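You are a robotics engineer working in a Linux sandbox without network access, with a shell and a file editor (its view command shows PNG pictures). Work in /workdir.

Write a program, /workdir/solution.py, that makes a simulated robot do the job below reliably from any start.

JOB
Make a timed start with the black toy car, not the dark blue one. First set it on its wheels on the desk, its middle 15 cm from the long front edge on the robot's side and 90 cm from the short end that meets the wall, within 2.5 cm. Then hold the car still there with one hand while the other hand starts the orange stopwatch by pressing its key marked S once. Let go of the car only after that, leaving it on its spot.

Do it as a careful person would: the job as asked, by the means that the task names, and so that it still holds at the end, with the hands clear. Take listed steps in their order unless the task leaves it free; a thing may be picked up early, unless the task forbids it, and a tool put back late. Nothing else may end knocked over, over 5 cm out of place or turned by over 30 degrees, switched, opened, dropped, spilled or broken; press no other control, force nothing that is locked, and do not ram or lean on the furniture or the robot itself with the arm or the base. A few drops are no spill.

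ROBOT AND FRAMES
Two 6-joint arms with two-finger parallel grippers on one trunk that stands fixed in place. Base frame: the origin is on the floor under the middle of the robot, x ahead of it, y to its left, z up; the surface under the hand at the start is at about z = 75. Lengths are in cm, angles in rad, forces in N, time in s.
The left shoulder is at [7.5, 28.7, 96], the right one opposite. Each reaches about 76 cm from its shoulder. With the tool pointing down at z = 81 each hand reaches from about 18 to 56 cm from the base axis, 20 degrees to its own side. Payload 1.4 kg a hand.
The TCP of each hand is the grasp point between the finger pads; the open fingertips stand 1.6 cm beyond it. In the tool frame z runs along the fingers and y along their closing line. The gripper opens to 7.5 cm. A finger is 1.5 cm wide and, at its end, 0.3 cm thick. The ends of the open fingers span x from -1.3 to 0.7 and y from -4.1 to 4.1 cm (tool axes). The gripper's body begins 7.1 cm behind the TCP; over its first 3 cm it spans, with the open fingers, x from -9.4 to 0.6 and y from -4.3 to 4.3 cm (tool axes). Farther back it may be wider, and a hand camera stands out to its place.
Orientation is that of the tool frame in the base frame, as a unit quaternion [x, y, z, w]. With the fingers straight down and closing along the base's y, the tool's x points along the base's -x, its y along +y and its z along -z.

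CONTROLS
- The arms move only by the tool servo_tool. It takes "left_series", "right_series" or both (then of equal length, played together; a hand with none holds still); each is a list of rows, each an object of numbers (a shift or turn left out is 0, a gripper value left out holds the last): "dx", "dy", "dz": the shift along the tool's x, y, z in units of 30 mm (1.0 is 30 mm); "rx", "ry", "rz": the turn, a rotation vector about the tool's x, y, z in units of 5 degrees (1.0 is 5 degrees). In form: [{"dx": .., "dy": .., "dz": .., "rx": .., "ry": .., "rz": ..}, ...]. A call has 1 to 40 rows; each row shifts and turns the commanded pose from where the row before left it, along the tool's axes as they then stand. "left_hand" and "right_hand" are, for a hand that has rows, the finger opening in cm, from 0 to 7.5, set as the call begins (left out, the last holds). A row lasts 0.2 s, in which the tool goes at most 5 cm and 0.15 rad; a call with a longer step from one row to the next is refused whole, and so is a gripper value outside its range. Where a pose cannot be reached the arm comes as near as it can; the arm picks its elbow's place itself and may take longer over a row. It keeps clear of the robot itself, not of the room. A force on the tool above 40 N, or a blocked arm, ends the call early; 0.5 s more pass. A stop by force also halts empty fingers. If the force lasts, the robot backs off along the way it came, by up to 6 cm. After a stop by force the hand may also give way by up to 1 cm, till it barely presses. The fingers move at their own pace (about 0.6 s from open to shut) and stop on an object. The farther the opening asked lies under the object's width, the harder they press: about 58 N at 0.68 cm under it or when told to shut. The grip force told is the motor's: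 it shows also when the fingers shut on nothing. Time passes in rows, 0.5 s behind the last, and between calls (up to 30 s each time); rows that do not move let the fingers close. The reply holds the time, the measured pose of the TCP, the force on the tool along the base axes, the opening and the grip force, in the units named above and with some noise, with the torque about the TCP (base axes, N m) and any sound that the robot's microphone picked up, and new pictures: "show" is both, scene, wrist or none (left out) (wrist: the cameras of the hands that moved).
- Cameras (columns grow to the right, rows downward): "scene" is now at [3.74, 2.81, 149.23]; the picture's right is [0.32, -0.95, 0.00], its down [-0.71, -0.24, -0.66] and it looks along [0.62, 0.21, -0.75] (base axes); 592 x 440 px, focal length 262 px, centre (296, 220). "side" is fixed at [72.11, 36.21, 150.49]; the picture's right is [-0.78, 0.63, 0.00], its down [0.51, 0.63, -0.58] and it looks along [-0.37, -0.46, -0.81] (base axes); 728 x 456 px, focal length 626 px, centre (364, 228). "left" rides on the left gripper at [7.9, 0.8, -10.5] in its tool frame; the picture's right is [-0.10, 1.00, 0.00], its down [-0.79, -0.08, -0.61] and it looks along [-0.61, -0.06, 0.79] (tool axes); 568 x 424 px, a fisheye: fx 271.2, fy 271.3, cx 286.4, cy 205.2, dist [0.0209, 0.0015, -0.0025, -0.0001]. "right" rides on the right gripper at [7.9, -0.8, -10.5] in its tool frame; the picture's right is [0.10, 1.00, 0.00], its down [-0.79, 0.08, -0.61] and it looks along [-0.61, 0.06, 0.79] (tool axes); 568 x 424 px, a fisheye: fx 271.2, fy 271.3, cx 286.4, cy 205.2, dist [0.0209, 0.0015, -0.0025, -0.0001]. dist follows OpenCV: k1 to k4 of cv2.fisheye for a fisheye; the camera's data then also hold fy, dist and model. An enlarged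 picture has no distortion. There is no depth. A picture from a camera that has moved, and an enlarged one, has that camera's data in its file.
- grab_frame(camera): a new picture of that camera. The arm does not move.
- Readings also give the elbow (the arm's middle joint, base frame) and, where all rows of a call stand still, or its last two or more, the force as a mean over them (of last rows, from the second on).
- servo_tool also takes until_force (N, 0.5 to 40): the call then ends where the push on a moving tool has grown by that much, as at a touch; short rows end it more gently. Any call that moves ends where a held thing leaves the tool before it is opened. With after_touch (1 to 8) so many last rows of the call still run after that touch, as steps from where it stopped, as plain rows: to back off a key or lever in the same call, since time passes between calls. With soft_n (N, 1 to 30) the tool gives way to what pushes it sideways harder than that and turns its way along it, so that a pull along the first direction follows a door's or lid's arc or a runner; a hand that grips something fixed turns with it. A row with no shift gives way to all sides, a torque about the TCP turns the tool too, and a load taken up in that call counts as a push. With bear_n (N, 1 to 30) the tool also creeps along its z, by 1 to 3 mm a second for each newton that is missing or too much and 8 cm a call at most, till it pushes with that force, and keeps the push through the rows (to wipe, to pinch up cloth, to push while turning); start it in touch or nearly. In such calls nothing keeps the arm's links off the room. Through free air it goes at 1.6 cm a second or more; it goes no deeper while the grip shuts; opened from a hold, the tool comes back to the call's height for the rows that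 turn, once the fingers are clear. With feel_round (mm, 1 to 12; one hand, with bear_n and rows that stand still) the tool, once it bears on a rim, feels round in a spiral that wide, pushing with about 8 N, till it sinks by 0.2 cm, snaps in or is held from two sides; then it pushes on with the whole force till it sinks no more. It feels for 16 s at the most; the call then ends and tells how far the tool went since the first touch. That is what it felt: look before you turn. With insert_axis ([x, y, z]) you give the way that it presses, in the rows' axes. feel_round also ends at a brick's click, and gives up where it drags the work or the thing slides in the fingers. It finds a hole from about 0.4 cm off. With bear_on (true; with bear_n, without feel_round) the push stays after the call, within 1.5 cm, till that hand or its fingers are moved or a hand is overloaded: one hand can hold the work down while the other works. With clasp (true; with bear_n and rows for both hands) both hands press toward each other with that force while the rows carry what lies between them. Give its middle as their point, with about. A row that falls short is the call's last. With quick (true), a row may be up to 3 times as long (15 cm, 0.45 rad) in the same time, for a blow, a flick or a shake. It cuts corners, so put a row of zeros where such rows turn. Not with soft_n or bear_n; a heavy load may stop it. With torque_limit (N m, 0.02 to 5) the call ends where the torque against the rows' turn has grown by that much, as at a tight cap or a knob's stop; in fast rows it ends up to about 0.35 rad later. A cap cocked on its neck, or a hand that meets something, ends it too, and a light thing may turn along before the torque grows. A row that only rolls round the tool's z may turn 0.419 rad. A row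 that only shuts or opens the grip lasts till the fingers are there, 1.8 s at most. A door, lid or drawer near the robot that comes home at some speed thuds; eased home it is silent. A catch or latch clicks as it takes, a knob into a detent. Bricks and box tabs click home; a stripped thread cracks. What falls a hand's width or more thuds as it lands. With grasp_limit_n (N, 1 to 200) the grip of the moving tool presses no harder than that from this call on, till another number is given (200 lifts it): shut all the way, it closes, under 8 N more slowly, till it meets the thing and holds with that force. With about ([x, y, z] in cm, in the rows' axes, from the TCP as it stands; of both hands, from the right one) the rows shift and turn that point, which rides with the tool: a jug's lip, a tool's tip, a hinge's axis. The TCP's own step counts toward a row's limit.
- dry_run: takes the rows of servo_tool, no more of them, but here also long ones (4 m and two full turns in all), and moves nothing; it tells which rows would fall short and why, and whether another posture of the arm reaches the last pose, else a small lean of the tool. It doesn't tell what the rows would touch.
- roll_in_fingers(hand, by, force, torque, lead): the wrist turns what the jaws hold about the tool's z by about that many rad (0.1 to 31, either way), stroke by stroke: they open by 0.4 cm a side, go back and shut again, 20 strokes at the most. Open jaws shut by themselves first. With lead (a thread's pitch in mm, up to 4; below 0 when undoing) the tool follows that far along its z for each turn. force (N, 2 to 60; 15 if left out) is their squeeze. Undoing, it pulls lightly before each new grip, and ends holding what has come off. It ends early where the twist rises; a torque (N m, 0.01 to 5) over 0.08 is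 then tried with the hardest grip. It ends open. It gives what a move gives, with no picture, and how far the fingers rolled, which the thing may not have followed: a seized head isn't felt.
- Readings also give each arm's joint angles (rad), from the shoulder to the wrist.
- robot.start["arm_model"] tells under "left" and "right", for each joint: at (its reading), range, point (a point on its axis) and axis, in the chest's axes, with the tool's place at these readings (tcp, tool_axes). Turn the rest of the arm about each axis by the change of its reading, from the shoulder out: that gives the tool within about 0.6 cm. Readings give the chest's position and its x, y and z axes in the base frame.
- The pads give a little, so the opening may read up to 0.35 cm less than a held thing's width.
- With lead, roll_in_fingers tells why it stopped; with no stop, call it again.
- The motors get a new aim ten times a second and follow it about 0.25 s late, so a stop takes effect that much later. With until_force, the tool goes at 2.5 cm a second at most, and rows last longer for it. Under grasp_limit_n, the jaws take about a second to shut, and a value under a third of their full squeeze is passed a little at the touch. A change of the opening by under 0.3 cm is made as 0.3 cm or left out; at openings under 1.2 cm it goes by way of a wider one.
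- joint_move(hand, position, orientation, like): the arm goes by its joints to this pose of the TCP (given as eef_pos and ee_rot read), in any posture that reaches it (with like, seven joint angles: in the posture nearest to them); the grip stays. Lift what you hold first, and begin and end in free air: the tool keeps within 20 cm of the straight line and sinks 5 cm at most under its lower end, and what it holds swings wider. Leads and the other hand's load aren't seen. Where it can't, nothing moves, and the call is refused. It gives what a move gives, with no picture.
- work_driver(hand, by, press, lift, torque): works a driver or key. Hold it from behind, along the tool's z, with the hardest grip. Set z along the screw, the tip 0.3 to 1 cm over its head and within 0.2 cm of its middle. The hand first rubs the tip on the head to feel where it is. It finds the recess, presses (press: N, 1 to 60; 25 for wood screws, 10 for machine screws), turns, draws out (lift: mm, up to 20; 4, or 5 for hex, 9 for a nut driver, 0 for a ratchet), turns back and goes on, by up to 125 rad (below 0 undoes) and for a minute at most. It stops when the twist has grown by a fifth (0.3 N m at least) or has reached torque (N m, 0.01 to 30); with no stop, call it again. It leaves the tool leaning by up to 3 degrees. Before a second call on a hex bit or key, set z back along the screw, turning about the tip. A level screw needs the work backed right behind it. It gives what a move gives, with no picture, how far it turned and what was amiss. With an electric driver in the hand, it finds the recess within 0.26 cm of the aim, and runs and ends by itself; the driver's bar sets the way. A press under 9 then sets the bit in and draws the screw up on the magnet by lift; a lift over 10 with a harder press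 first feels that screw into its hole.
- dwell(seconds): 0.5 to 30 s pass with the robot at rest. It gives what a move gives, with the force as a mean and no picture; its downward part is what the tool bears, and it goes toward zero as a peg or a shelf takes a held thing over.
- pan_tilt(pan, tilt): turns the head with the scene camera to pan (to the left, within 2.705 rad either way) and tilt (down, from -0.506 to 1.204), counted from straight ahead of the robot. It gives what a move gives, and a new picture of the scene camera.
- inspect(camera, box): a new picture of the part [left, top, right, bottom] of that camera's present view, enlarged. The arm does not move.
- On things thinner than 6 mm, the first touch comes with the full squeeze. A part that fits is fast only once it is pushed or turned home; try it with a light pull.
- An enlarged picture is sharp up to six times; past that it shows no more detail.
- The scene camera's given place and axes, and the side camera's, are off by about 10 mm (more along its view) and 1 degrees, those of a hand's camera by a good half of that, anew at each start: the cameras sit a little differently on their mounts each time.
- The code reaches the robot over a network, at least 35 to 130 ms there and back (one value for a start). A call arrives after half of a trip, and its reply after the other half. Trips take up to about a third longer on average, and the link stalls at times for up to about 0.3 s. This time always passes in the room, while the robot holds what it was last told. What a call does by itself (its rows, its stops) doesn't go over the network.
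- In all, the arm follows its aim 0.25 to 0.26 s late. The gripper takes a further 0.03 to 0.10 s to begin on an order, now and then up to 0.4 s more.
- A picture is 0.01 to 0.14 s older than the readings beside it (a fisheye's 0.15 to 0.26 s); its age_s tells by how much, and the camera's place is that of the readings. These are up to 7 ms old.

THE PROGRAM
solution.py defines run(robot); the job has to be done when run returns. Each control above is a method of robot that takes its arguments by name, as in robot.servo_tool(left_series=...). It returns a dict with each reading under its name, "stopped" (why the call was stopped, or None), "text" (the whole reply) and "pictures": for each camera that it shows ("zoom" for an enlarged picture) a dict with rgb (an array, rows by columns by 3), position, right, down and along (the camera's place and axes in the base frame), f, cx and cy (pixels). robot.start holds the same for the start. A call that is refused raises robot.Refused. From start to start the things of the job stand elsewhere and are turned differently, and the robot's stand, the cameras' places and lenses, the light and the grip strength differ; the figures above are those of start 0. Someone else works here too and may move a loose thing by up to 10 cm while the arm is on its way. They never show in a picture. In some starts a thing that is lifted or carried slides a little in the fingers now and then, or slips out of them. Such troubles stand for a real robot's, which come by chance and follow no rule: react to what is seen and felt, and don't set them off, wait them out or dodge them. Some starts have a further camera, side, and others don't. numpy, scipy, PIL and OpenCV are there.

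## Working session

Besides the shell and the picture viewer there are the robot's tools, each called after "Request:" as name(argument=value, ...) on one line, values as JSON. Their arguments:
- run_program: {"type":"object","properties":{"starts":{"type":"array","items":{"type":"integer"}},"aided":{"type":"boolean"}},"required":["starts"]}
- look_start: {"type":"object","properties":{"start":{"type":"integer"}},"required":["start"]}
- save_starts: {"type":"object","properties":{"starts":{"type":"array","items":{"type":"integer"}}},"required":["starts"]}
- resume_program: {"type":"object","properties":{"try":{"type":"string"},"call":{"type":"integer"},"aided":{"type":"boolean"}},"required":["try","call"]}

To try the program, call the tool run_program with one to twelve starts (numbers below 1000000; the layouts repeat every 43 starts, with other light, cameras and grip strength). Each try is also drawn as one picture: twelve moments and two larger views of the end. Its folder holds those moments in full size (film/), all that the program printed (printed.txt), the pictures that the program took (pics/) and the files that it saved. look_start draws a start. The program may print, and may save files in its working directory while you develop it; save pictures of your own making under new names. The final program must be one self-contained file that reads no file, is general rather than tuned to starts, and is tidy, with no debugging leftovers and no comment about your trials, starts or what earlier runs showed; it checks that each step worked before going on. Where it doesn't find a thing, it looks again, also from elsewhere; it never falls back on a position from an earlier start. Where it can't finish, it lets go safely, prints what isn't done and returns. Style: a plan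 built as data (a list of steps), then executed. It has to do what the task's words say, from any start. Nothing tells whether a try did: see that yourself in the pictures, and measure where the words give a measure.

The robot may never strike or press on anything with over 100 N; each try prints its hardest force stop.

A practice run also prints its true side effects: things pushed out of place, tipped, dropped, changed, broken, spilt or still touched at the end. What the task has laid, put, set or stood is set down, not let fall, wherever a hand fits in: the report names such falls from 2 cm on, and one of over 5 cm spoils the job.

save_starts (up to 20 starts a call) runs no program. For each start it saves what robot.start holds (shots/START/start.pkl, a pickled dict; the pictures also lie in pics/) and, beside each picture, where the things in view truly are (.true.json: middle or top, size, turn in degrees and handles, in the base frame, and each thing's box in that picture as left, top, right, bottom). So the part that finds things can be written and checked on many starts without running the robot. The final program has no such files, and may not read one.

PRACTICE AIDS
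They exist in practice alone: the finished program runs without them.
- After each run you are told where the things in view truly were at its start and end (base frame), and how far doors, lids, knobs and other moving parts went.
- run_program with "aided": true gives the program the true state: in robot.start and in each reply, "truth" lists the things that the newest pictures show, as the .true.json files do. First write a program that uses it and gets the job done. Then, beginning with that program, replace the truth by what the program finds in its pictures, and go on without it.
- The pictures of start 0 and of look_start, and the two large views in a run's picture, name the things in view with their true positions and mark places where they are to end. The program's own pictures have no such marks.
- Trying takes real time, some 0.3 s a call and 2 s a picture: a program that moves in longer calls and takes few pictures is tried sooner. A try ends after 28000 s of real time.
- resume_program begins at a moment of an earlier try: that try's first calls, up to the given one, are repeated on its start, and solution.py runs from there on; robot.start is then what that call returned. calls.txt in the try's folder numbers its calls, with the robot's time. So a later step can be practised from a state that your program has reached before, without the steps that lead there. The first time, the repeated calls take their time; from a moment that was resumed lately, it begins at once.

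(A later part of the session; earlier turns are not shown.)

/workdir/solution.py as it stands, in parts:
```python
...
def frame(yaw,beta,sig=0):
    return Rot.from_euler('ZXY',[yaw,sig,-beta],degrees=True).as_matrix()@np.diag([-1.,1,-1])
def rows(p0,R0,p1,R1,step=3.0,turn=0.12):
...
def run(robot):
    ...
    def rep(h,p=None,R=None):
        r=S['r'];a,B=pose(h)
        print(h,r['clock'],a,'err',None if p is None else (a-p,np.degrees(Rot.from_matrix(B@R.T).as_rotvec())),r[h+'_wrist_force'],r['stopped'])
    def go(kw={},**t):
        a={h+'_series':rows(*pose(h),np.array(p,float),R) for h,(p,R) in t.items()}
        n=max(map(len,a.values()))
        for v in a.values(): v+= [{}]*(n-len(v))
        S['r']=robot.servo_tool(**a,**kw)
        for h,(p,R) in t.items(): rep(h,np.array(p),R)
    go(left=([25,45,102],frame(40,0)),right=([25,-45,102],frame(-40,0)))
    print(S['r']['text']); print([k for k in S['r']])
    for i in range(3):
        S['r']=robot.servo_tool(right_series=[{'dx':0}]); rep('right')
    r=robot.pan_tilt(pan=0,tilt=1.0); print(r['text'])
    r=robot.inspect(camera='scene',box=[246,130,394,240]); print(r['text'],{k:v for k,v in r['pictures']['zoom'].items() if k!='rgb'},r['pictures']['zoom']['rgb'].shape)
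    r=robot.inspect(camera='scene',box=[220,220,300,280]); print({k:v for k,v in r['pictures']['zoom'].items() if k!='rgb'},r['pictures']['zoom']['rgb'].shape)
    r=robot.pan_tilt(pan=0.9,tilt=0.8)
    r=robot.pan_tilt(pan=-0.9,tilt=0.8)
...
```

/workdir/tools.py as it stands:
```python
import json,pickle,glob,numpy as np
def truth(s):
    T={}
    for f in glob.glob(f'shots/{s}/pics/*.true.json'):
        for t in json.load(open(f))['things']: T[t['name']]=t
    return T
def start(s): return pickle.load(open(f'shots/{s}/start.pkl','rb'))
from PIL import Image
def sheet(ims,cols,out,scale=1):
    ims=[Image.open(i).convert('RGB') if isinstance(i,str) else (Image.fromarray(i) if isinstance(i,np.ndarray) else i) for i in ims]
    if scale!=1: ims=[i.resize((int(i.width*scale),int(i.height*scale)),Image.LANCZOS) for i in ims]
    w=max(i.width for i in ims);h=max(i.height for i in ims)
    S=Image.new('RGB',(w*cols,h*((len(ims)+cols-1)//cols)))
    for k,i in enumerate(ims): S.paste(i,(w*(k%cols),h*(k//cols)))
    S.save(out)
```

View /workdir/v/a.png

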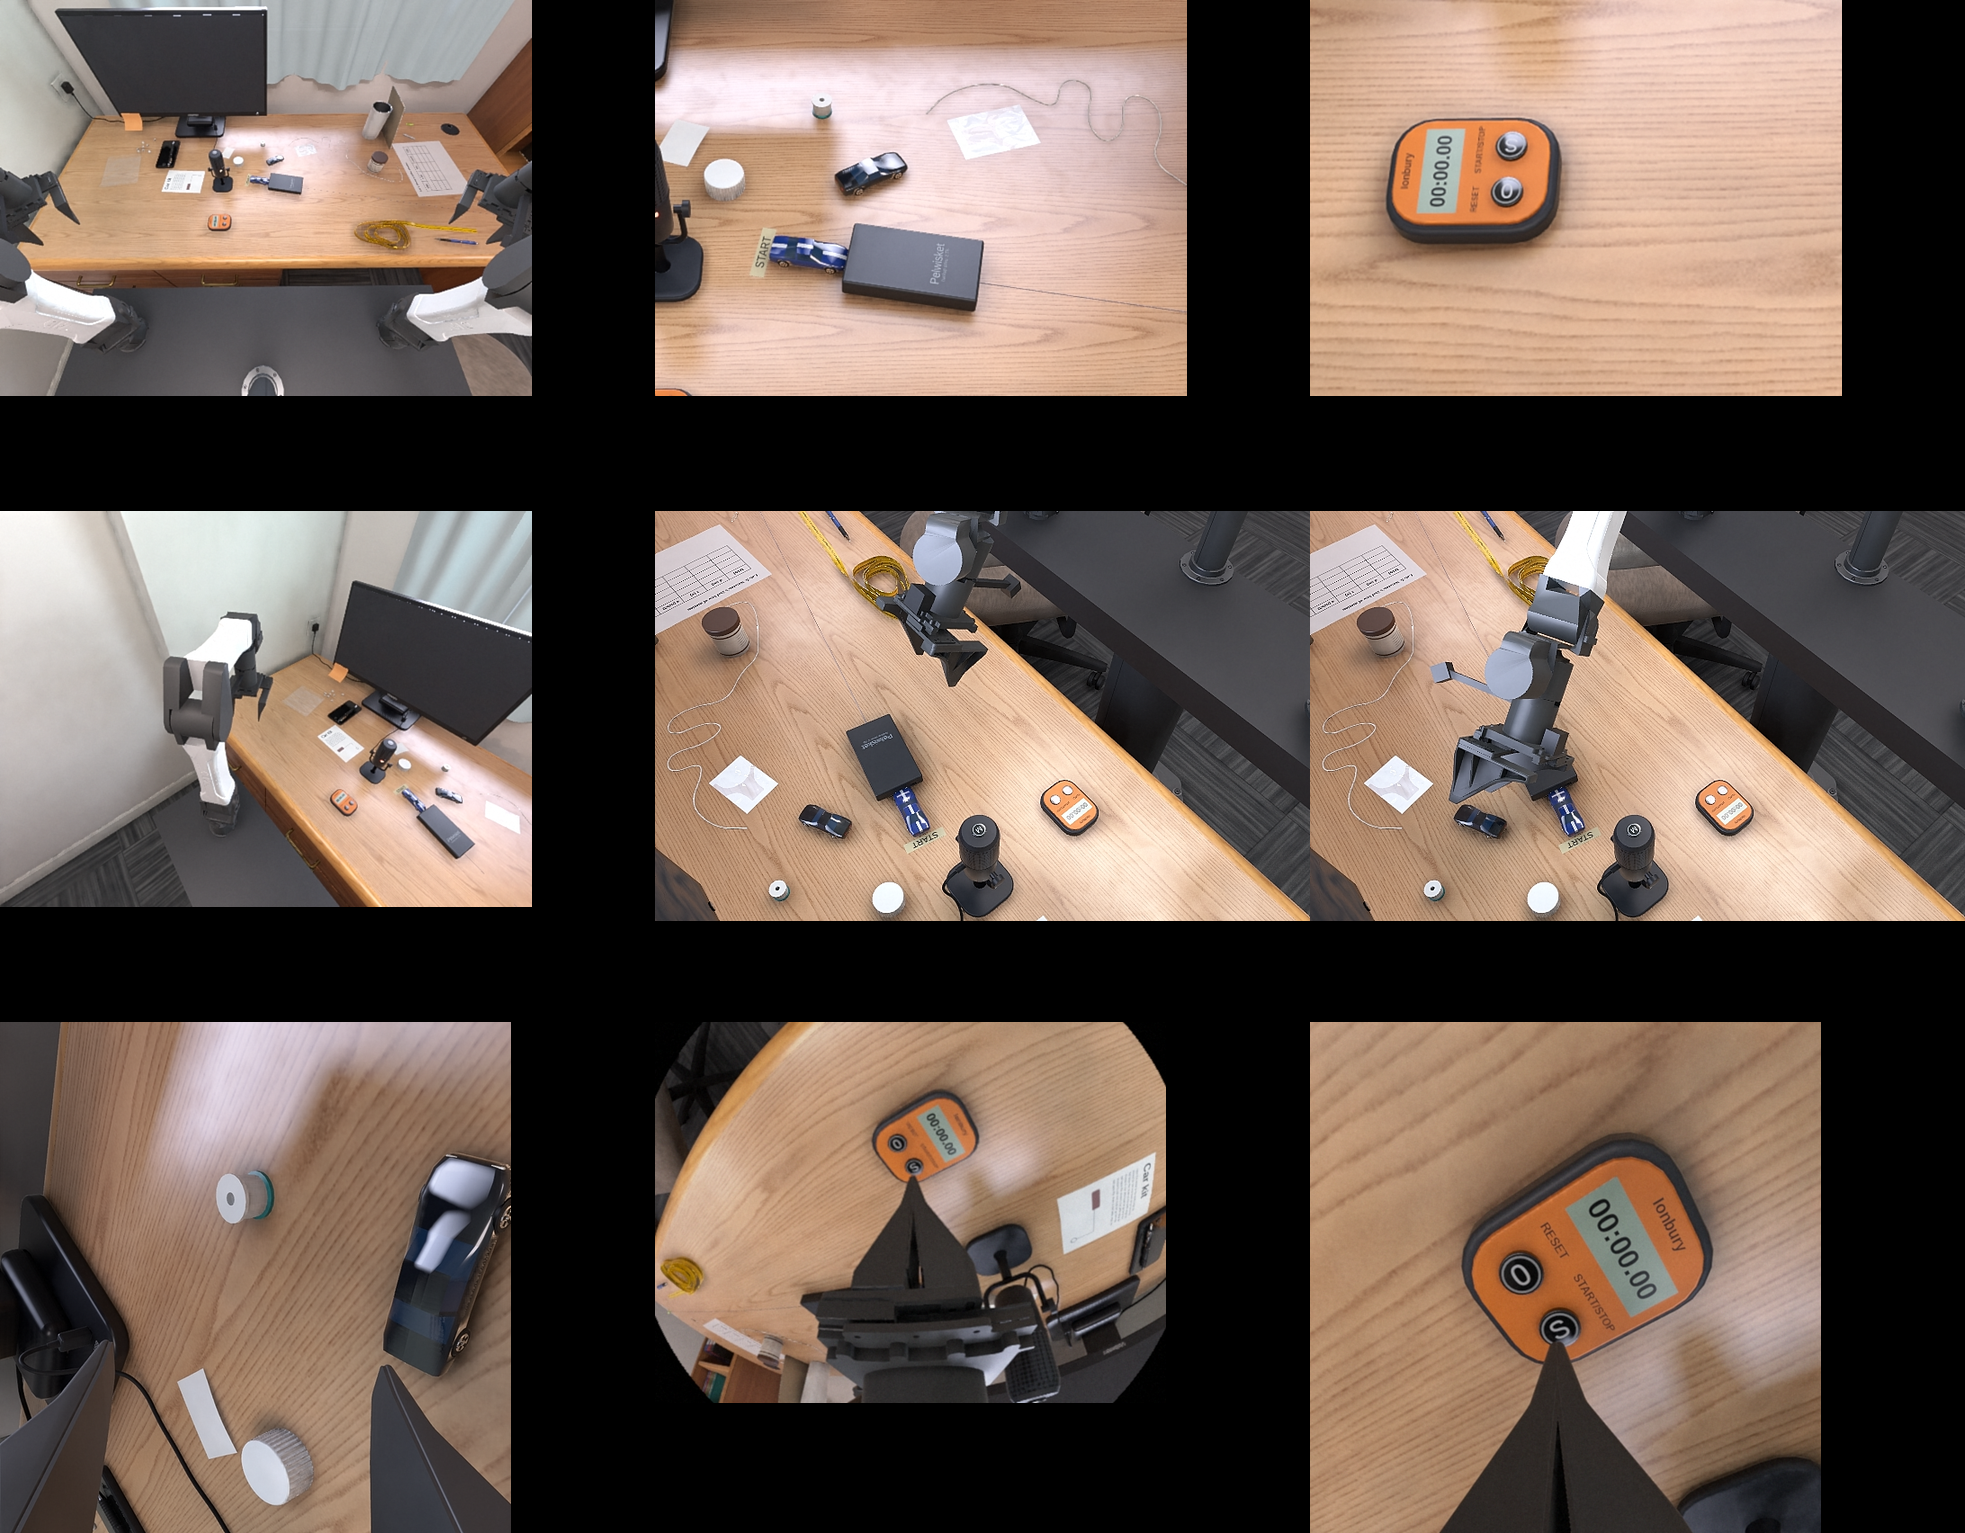

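```bash
cd /workdir; python3 - <<'E'
s=open('solution.py').read()
head=s[:s.index("    go(left=([25,45")]
open('head.txt','w').write(head)
body='''    go(dict(right_hand=0),left=([25,45,102],frame(40,0)),right=([45,-20,95],frame(60,0)))
    T=lambda r,n='black toy car':[(t['centre'],t.get('yaw'),t.get('tilt')) for t in r['truth'] if t['name']==n]
    r=robot.pan_tilt(pan=0,tilt=0.9)
    r=robot.grab_frame(camera='side')
    c=np.array(T(robot.start)[0][0]); print(c)
    def zoom(cam,p,half=45):
        P=robot.start['pictures'][cam] if cam=='side' else r0['pictures']['scene']
        v=np.array(p)-P['position']; u=P['cx']+P['f']*(v@P['right'])/(v@P['along']); w=P['cy']+P['f']*(v@P['down'])/(v@P['along'])
        H,W=P['rgb'].shape[:2]
        u=np.clip(u,half*1.4,W-half*1.4); w=np.clip(w,half,H-half)
        return robot.inspect(camera=cam,box=[int(u-half*1.3),int(w-half),int(u+half*1.3),int(w+half)])
    hd=np.degrees(np.arctan2(c[1]+30,c[0]-6))
    R=frame(hd+90,0,-50); tip=np.array([0,0,1.6])
    top=np.r_[c[:2],77.0]-R@tip
    go(right=(top+[-5,0,8],R))
    for i in range(8):
        S['r']=robot.servo_tool(right_series=[{'dx':0.05}]); rep('right')
    go(dict(show='wrist'),right=(top+[0,0,2],R)); zoom('side',c)
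    cmd=top+[0,0,2]
    def step(d):
        nonlocal cmd
        n=cmd+d
        S['r']=robot.servo_tool(right_series=rows(cmd,R,n,R,0.5),show='wrist'); cmd=n; rep('right',cmd,R); print('   ',T(S['r']))
    for i in range(4): step(np.array([0,0,-.9]))
    zoom('side',c)
    for i in range(4): step(np.array([-.883,-.469,0])*1.5); zoom('side',c)
    for i in range(2): step(np.array([.469,-.883,0])*1.5)
    step(np.array([0,0,4.])); zoom('side',c)
'''
open('solution.py','w').write(head+body)
E
```

```text
(no output)
```

Request:
run_program(starts=[5,30], aided=true)

```text
start 5: the program ran to its end; ended at 29 s after 31 calls; force stops 0; side effects: none; picture: runs/004_start5/film.png
truly, at the start (base frame, cm): black toy car middle [74.7, -12.2, 76.2], turned -62.0 degrees; oak desk middle [62.9, -13.5, 37.5], turned 0.0 degrees; stopwatch start-stop key middle [41.2, 8.2, 76.8], slid to -0.0 (shut 0.0, open 0.2); stopwatch reset key middle [38.8, 8.2, 76.8], slid to -0.0 (shut 0.0, open 0.2); stopwatch middle [40.0, 10.0, 75.8], turned 0.0 degrees; microphone mute key middle [56.8, 10.5, 92.5], slid to -0.0 (shut 0.0, open 0.2); microphone head middle [56.8, 10.5, 87.0], turned to -0.0 degrees (shut 0.0, open 35.0); desk microphone middle [56.8, 10.5, 80.0], turned 0.0 degrees; portable drive middle [56.2, -13.7, 76.1], turned 79.0 degrees; blue toy car middle [58.1, -3.7, 76.2], turned -101.0 degrees; kit leaflet middle [58.6, 26.0, 75.1], its own corners [[53.0, 18.9, 75.0], [63.5, 18.3, 75.1], [64.2, 33.1, 75.0], [53.7, 33.7, 75.0]], 100% lying open; top right desk drawer middle [47.3, 10.5, 61.4], slid to 0.0 (shut 0.0, open 40.0); white bottle cap middle [67.5, 5.0, 76.0], turned 0.0 degrees; soft measuring tape middle [35.5, -49.2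, 75.7], its own corners [[32.2, -48.9, 75.1], [35.4, -78.0, 75.0], [36.9, -78.2, 75.0], [32.2, -48.9, 76.7]], 57% lying open; microphone cord middle [71.8, 14.5, 78.1]
truly, at the end (base frame, cm): black toy car middle [71.0, -17.9, 76.2], turned -62.0 degrees; oak desk middle [62.9, -13.5, 37.5], turned 0.0 degrees; stopwatch start-stop key middle [41.2, 8.2, 76.8], slid to -0.0 (shut 0.0, open 0.2); black car rear right wheel middle [69.1, -16.5, 75.6], turned to 344.1 degrees (shut 0.0, open 360.0); black car front right wheel middle [71.3, -20.5, 75.6], turned to 343.6 degrees (shut 0.0, open 360.0); clear wrapper middle [74.8, -23.5, 75.0], its own corners [[73.1, -28.4, 75.0], [78.9, -26.7, 75.0], [76.5, -18.6, 75.0], [70.8, -20.2, 75.0]], 100% lying open; portable drive middle [56.2, -13.7, 76.1], turned 79.0 degrees; thread bobbin middle [78.1, -5.0, 75.9], turned 0.0 degrees; blue toy car middle [58.1, -3.7, 76.2], turned -101.0 degrees; monitor power key middle [83.9, -3.0, 86.5], slid to -0.0 (shut 0.0, open 0.2); white string middle [72.1, -39.6, 75.1]; white bottle cap middle [67.5, 5.0, 76.0], turned 0.0 degrees; paper scrap middle [73.7, 10.0, 75.1], its own corners [[70.2, 9.1, 75.1], [75.8, 7.1, 75.1], [77.2, 10.8, 75.1], [71.6, 12.9, 75.0]], 100% lying open; desk microphone middle [56.8, 10.5, 80.0], turned 0.0 degrees; microphone head middle [56.8, 10.5, 87.0], turned to -0.0 degrees (shut 0.0, open 35.0); microphone cord middle [71.8, 14.5, 78.1]
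truly, parts that move: stopwatch start-stop key slides from 0 (shut) to 2 (open) mm: -0 at the start, -0 to -0 on the way, -0 at the end; stopwatch reset key slides from 0 (shut) to 2 (open) mm: -0 at the start, -0 to -0 on the way, -0 at the end; microphone mute key slides from 0 (shut) to 2 (open) mm: -0 at the start, -0 to -0 on the way, -0 at the end; microphone head turns from 0 (shut) to 35 (open) degrees: -0 at the start, -0 to -0 on the way, -0 at the end; top right desk drawer slides from 0 (shut) to 400 (open) mm: 0 at the start, 0 to 0 on the way, 0 at the end; black car rear right wheel turns from 0 (shut) to 360 (open) degrees: 0 at the start, 0 to 349.6 on the way, 344.1 at the end; black car front right wheel turns from 0 (shut) to 360 (open) degrees: 0 at the start, 0 to 349.5 on the way, 343.6 at the end; monitor power key slides from 0 (shut) to 2 (open) mm: -0 at the start, -0 to -0 on the way, -0 at the end
 76.2]
right 7.0 [ 68.18 -12.58  85.72] err (array([-0.33, -0.07, -0.31]), array([-0.38,  0.92, -0.12])) [-9.4, -3.3, -0.1] None
right 7.8 [ 68.36 -12.69  85.82] err None [-4.3, -1.0, 0.8] None
right 8.6 [ 68.42 -12.77  85.87] err None [-3.5, -0.5, -0.2] None
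right 9.4 [ 68.47 -12.93  85.84] err None [-5.2, -1.2, 1.4] None
right 10.2 [ 68.52 -13.09  85.84] err None [-3.9, -2.1, 0.1] None
right 11.0 [ 68.59 -13.23  85.89] err None [2.4, 2.4, -0.7] None
right 11.8 [ 68.7  -13.5   85.88] err None [-4.1, -0.1, 1.3] None
right 12.6 [ 68.73 -13.59  85.89] err None [-0.3, -0.4, 0.7] None
right 13.4 [ 68.78 -13.68  85.88] err None [-2.4, -0.3, 0.8] None
right 14.6 [ 73.59 -12.46  80.39] err (array([0.08, 0.05, 0.36]), array([ 0.29, -0.83,  0.09])) [-12.7, -4.7, 1.7] None
right 15.7 [ 73.58 -12.47  79.32] err (array([0.07, 0.04, 0.19]), array([ 0.12, -0.37,  0.12])) [-2.2, -0.1, 0.4] None
    [([74.7, -12.2, 76.2], -62.0, 0)]
right 16.7 [ 73.66 -12.4   78.65] err (array([0.15, 0.11, 0.42]), array([ 0.2 , -0.44,  0.15])) [-6.5, -2.4, 2.9] None
    [([74.7, -12.2, 76.2], -62.0, 0)]
right 17.7 [ 73.72 -12.41  77.75] err (array([0.21, 0.1 , 0.42]), array([ 0.15, -0.34,  0.04])) [-10.7, -3.5, 3.5] None
    [([74.8, -12.3, 76.2], -62.0, 0)]
right 18.7 [ 74.06 -12.22  77.68] err (array([0.55, 0.29, 1.25]), array([ 0.49, -1.57,  0.04])) [-4.3, -1.6, 2.6] None
    [([74.8, -12.4, 76.2], -62.0, 0)]
right 20.0 [ 73.24 -12.75  77.64] err (array([1.05, 0.46, 1.21]), array([ 0.86, -3.28,  0.3 ])) [9.0, 3.6, -1.5] None
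    [([74.0, -12.9, 76.2], -62.0, 0)]
right 21.3 [ 72.03 -13.36  77.59] err (array([1.17, 0.55, 1.16]), array([ 0.72, -3.29,  0.23])) [8.0, 2.9, -1.3] None
    [([72.7, -13.5, 76.2], -62.0, 0)]
right 22.7 [ 70.74 -14.23  77.59] err (array([1.2 , 0.39, 1.16]), array([ 0.63, -3.49,  0.09])) [9.9, 3.7, -3.8] None
    [([71.4, -14.4, 76.2], -62.0, 0)]
right 24.0 [ 69.4  -14.95  77.56] err (array([1.18, 0.37, 1.13]), array([ 0.78, -3.29,  0.09])) [9.4, 4.3, -2.6] None
    [([70.1, -15.1, 76.2], -62.0, 0)]
right 25.3 [ 69.83 -16.36  77.52] err (array([0.91, 0.29, 1.09]), array([ 0.63, -3.23,  0.2 ])) [-1.5, -0.1, 1.0] None
    [([70.6, -16.5, 76.2], -62.0, 0)]
right 26.6 [ 70.32 -17.8   77.58] err (array([0.7 , 0.17, 1.15]), array([ 0.56, -2.4 , -0.06])) [-2.5, -1.0, 0.8] None
    [([71.2, -17.9, 76.2], -62.0, 0)]
right 28.8 [ 69.74 -17.99  79.33] err (array([ 0.12, -0.02, -1.1 ]), array([-0.04,  0.01, -0.03])) [4.1, 1.2, -1.9] None
    [([71.0, -17.9, 76.2], -62.0, 0)]

start 30: the program ran to its end; ended at 27 s after 31 calls; force stops 0; side effects: none; picture: runs/004_start30/film.png
truly, at the start (base frame, cm): black toy car middle [74.3, -7.9, 76.2], turned -62.0 degrees; oak desk middle [62.9, -8.5, 37.5], turned 0.0 degrees; stopwatch start-stop key middle [41.2, 13.2, 76.8], slid to -0.0 (shut 0.0, open 0.2); stopwatch reset key middle [38.8, 13.2, 76.8], slid to -0.0 (shut 0.0, open 0.2); stopwatch middle [40.0, 15.0, 75.8], turned 0.0 degrees; microphone mute key middle [56.8, 15.5, 92.5], slid to -0.0 (shut 0.0, open 0.2); soft measuring tape middle [35.5, -44.2, 75.7], its own corners [[32.2, -43.9, 75.1], [35.4, -73.0, 75.0], [36.9, -73.2, 75.0], [32.2, -43.9, 76.7]], 57% lying open; microphone head middle [56.8, 15.5, 87.0], turned to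 -0.0 degrees (shut 0.0, open 35.0); desk microphone middle [56.8, 15.5, 80.0], turned 0.0 degrees; pen middle [32.5, -64.0, 75.5], turned 82.0 degrees; thread middle [47.6, -54.8, 74.8]; blue toy car middle [58.1, 1.3, 76.2], turned -101.0 degrees; portable drive middle [56.2, -8.7, 76.1], turned 79.0 degrees; top right desk drawer middle [47.3, 15.5, 61.4], slid to 0.0 (shut 0.0, open 40.0); kit leaflet middle [58.6, 31.0, 75.1], its own corners [[53.0, 23.9, 75.0], [63.5, 23.3, 75.1], [64.2, 38.1, 75.0], [53.7, 38.7, 75.0]], 100% lying open; white bottle cap middle [67.5, 10.0, 76.0], turned 0.0 degrees
truly, at the end (base frame, cm): black toy car middle [71.0, 1.3, 76.2], turned -62.0 degrees; oak desk middle [62.9, -8.5, 37.5], turned 0.0 degrees; stopwatch start-stop key middle [41.2, 13.2, 76.8], slid to -0.0 (shut 0.0, open 0.2); clear wrapper middle [74.9, -18.4, 75.0], its own corners [[73.2, -23.3, 75.0], [79.0, -21.7, 75.0], [76.7, -13.5, 75.0], [70.9, -15.2, 75.0]], 100% lying open; black car front right wheel middle [71.2, -1.2, 75.6], turned to -972.8 degrees (shut 0.0, open 360.0); portable drive middle [56.2, -8.7, 76.1], turned 79.0 degrees; thread bobbin middle [78.1, 0.0, 75.9], turned 0.0 degrees; blue toy car middle [58.1, 1.3, 76.2], turned -101.0 degrees; white string middle [72.1, -34.6, 75.1]; monitor power key middle [83.9, 2.0, 86.5], slid to -0.0 (shut 0.0, open 0.2); white bottle cap middle [67.5, 10.0, 76.0], turned 0.0 degrees; paper scrap middle [73.7, 15.0, 75.1], its own corners [[70.2, 14.1, 75.1], [75.8, 12.1, 75.1], [77.2, 15.8, 75.1], [71.6, 17.9, 75.0]], 100% lying open; clay tub middle [64.3, -45.0, 78.3], turned 0.0 degrees; clay tub lid middle [64.3, -45.0, 81.4], turned 0.0 degrees; desk microphone middle [56.8, 15.5, 80.0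], turned 0.0 degrees; microphone cord middle [71.8, 19.5, 78.1]
truly, parts that move: stopwatch start-stop key slides from 0 (shut) to 2 (open) mm: -0 at the start, -0 to -0 on the way, -0 at the end; stopwatch reset key slides from 0 (shut) to 2 (open) mm: -0 at the start, -0 to -0 on the way, -0 at the end; microphone mute key slides from 0 (shut) to 2 (open) mm: -0 at the start, -0 to -0 on the way, -0 at the end; microphone head turns from 0 (shut) to 35 (open) degrees: -0 at the start, -0 to -0 on the way, -0 at the end; top right desk drawer slides from 0 (shut) to 400 (open) mm: 0 at the start, 0 to 0 on the way, 0 at the end; black car front right wheel turns from 0 (shut) to 360 (open) degrees: 20.1 at the start, -972.8 to 28.8 on the way, -972.8 at the end; monitor power key slides from 0 (shut) to 2 (open) mm: -0 at the start, -0 to -0 on the way, -0 at the end
0.03,  0.23]), array([ 0.16, -0.97, -0.51])) [-9.3, -4.4, -2.7] None
[74.3 -7.9 76.2]
right 6.9 [67.73 -8.32 85.81] err (array([-0.4 , -0.04, -0.22]), array([-0.36,  1.03,  0.21])) [-12.0, -5.5, 1.5] None
right 7.6 [67.88 -8.42 85.96] err None [-5.3, -1.8, 0.2] None
right 8.4 [67.9  -8.46 85.96] err None [-6.3, -2.5, 1.1] None
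right 9.1 [67.93 -8.49 85.97] err None [-3.7, -1.4, 1.0] None
right 9.9 [67.95 -8.57 85.98] err None [-3.4, -0.8, 0.5] None
right 10.6 [68.1  -8.74 85.99] err None [-0.7, 0.5, 0.5] None
right 11.4 [68.12 -8.82 86.02] err None [-1.6, -0.1, 0.5] None
right 12.1 [68.2  -9.01 86.02] err None [-2.3, 0.8, 1.1] None
right 12.9 [68.27 -9.16 85.99] err None [0.0, 0.4, 0.5] None
right 14.0 [73.8  -8.04 82.08] err (array([0.67, 0.24, 2.05]), array([ 1.23, -3.04,  0.11])) [-14.9, -5.7, 3.6] None
right 15.0 [73.38 -8.22 79.9 ] err (array([0.25, 0.06, 0.77]), array([ 0.31, -0.92,  0.01])) [-9.0, -4.2, 3.3] None
    [([74.8, -7.8, 76.2], -62.0, 0)]
right 16.0 [73.69 -8.1  79.81] err (array([0.56, 0.18, 1.58]), array([ 0.69, -1.7 ,  0.05])) [-5.0, -1.7, 3.7] None
    [([75.1, -7.7, 76.2], -61.0, 0)]
right 16.9 [74.06 -7.97 79.78] err (array([0.93, 0.31, 2.45]), array([ 1.08, -3.  ,  0.22])) [-8.5, -2.8, 3.5] None
    [([75.5, -7.5, 76.1], -61.0, 0)]
right 18.0 [74.03 -7.93 78.49] err (array([0.9 , 0.35, 2.06]), array([ 0.96, -2.72,  0.18])) [-11.9, -5.5, 5.0] None
    [([73.9, -4.4, 76.2], -61.0, 2)]
right 19.2 [72.95 -8.43 77.73] err (array([1.14, 0.55, 1.3 ]), array([ 1.05, -3.48,  0.27])) [16.3, 5.6, -3.5] None
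    [([71.3, 0.7, 76.2], -62.0, 0)]
right 20.4 [71.94 -8.96 78.2 ] err (array([1.46, 0.72, 1.77]), array([ 1.22, -4.66,  0.89])) [9.8, 4.0, -1.5] None
    [([71.0, 1.3, 76.2], -62.0, 0)]
right 21.7 [70.54 -9.6  78.2 ] err (array([1.38, 0.79, 1.77]), array([ 1.06, -4.61,  1.01])) [8.1, 3.4, 0.0] None
    [([71.0, 1.3, 76.2], -62.0, 0)]
right 22.9 [ 69.27 -10.17  78.17] err (array([1.43, 0.92, 1.74]), array([ 1.39, -4.59,  1.08])) [8.3, 3.5, -1.6] None
    [([71.0, 1.3, 76.2], -62.0, 0)]
right 24.1 [ 69.34 -10.39  78.12] err (array([0.8 , 2.03, 1.69]), array([ 1.53, -4.16,  1.99])) [-1.9, 3.2, 1.6] None
    [([71.0, 1.3, 76.2], -62.0, 0)]
right 25.2 [ 69.66 -11.11  78.07] err (array([0.42, 2.63, 1.64]), array([ 2.24, -2.61,  3.25])) [-7.6, 1.0, 4.5] None
    [([71.0, 1.3, 76.2], -62.0, 0)]
right 27.4 [ 69.19 -13.52  78.89] err (array([-0.05,  0.22, -1.54]), array([0.05, 0.62, 0.81])) [3.8, 1.0, -2.7] None
    [([71.0, 1.3, 76.2], -62.0, 0)]
```

```bash
cd /workdir; python3 - <<'E'
from tools import *
for s in range(32):
    d=start(s);P=d['pictures']['scene']
    X,Y=np.meshgrid(np.arange(35,80,1.),np.arange(-35,15,1.)); v=np.c_[X.ravel(),Y.ravel(),0*X.ravel()+75]-P['position']
    u=(P['cx']+P['f']*(v@P['right'])/(v@P['along'])).astype(int); w=(P['cy']+P['f']*(v@P['down'])/(v@P['along'])).astype(int)
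    c=P['rgb'][w,u]; print(s,'%.2f'%(c.min(1)>245).mean(),np.median(c,0),end=' | ')
head=open('head.txt').read().replace("        for h,(p,R) in t.items(): rep(h,np.array(p),R)\n","")
body='''    L=[]
    def keep(n,r): L.append((n,r)); return r
    keep('start',robot.start)
    go(left=([28,18,102],frame(-28,0)),right=([28,-18,102],frame(28,0)))
    keep('l',robot.pan_tilt(pan=0.8,tilt=0.85))
    keep('r',robot.pan_tilt(pan=-0.8,tilt=0.85))
    go(left=([20,46,102],frame(48,0)),right=([20,-46,102],frame(-48,0)))
    r0=keep('m',robot.pan_tilt(pan=0,tilt=1.0))
    P=r0['pictures']['scene']
    def zoom(p,k):
        v=np.array(p)-P['position']; u=P['cx']+P['f']*(v@P['right'])/(v@P['along']); w=P['cy']+P['f']*(v@P['down'])/(v@P['along'])
        a,b=296*P['f']/k,220*P['f']/k
        return robot.inspect(camera='scene',box=[int(u-a),int(w-b),int(u+a),int(w+b)])
    for p in [(38,14),(38,-24),(66,16),(66,-28)]: keep('tile',zoom([*p,75],1050))
    T=lambda r,n='black toy car':[(t['centre'],t.get('yaw'),t.get('tilt')) for t in r['truth'] if t['name']==n]
    c=np.array(T(r0)[0][0]); w=np.array(T(r0,'stopwatch start-stop key')[0][0])
    keep('zcar',zoom(c,1500));keep('zwatch',zoom(w,1500))
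    def look(n,**t):
        go(**t); h=list(t)[0]
        S['r']=keep(n,robot.servo_tool(**{h+'_series':[{}]*2},show='wrist'))
    g=w+[-1.2,-20.2,0]
    look('open',right=(g+[0,-8,12],frame(25,10)))
    look('goal',right=(g+[0,0,3],frame(35,0))); keep('zgoal',zoom(g,1000))
    look('goal2',right=(g+[0,0,3],frame(125,0))); keep('zgoal2',zoom(g,1000))
    go(dict(right_hand=0),right=(g+[8,-8,14],frame(110,0,-20)))
    look('shut',right=(g+[8,-8,13],frame(110,0,-20)))
    hd=np.degrees(np.arctan2(c[1]+30,c[0]-6)); Rr=np.hypot(c[1]+30,c[0]-6)
    R=frame(hd+95,0,-np.degrees(np.arcsin((Rr-50)/26)))
    look('car8',right=(c+[-3,-1,9],R))
    look('car4',right=(c+[-1,0,5],R)); keep('zcar4',zoom(c,1000))
    look('w10',left=(w+[0,0,12],frame(-25,15)))
    go(dict(left_hand=0),left=(w+[0,0,11],frame(-25,15)))
    look('w5',left=(w+[0,0,5],frame(-25,15)))
    pickle.dump(L,open('log.pkl','wb'))
'''
open('solution.py','w').write(head+body)
E
```

```text
0 0.00 [180. 151. 133.] | 1 0.01 [212. 196. 168.] | 2 0.01 [192. 160. 140.] | 3 0.05 [181. 158. 153.] | 4 0.01 [221. 185. 162.] | 5 0.01 [196. 171. 157.] | 6 0.02 [205. 183. 173.] | 7 0.42 [237.5 235.  234. ] | 8 0.02 [215. 188. 177.] | 9 0.00 [211. 185. 171.] | 10 0.17 [215.5 196.  187. ] | 11 0.19 [219. 206. 203.] | 12 0.28 [244. 215. 207.] | 13 0.30 [243.  228.5 208. ] | 14 0.31 [227. 212. 214.] | 15 0.00 [141.  117.5 104. ] | 16 0.00 [204. 180. 164.] | 17 0.00 [180. 150. 138.] | 18 0.30 [254. 241. 219.] | 19 0.12 [221.5 195.  172. ] | 20 0.00 [177.5 152.  123. ] | 21 0.00 [198. 168. 140.] | 22 0.03 [223. 195. 178.] | 23 0.00 [193. 162. 145.] | 24 0.17 [205. 191. 192.] | 25 0.09 [228. 206. 204.] | 26 0.07 [228. 217. 212.] | 27 0.12 [236. 195. 178.] | 28 0.00 [193. 180. 165.] | 29 0.00 [206. 177. 163.] | 30 0.00 [195. 172. 165.]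 | 31 0.00 [197.  175.  166.5] | 
```

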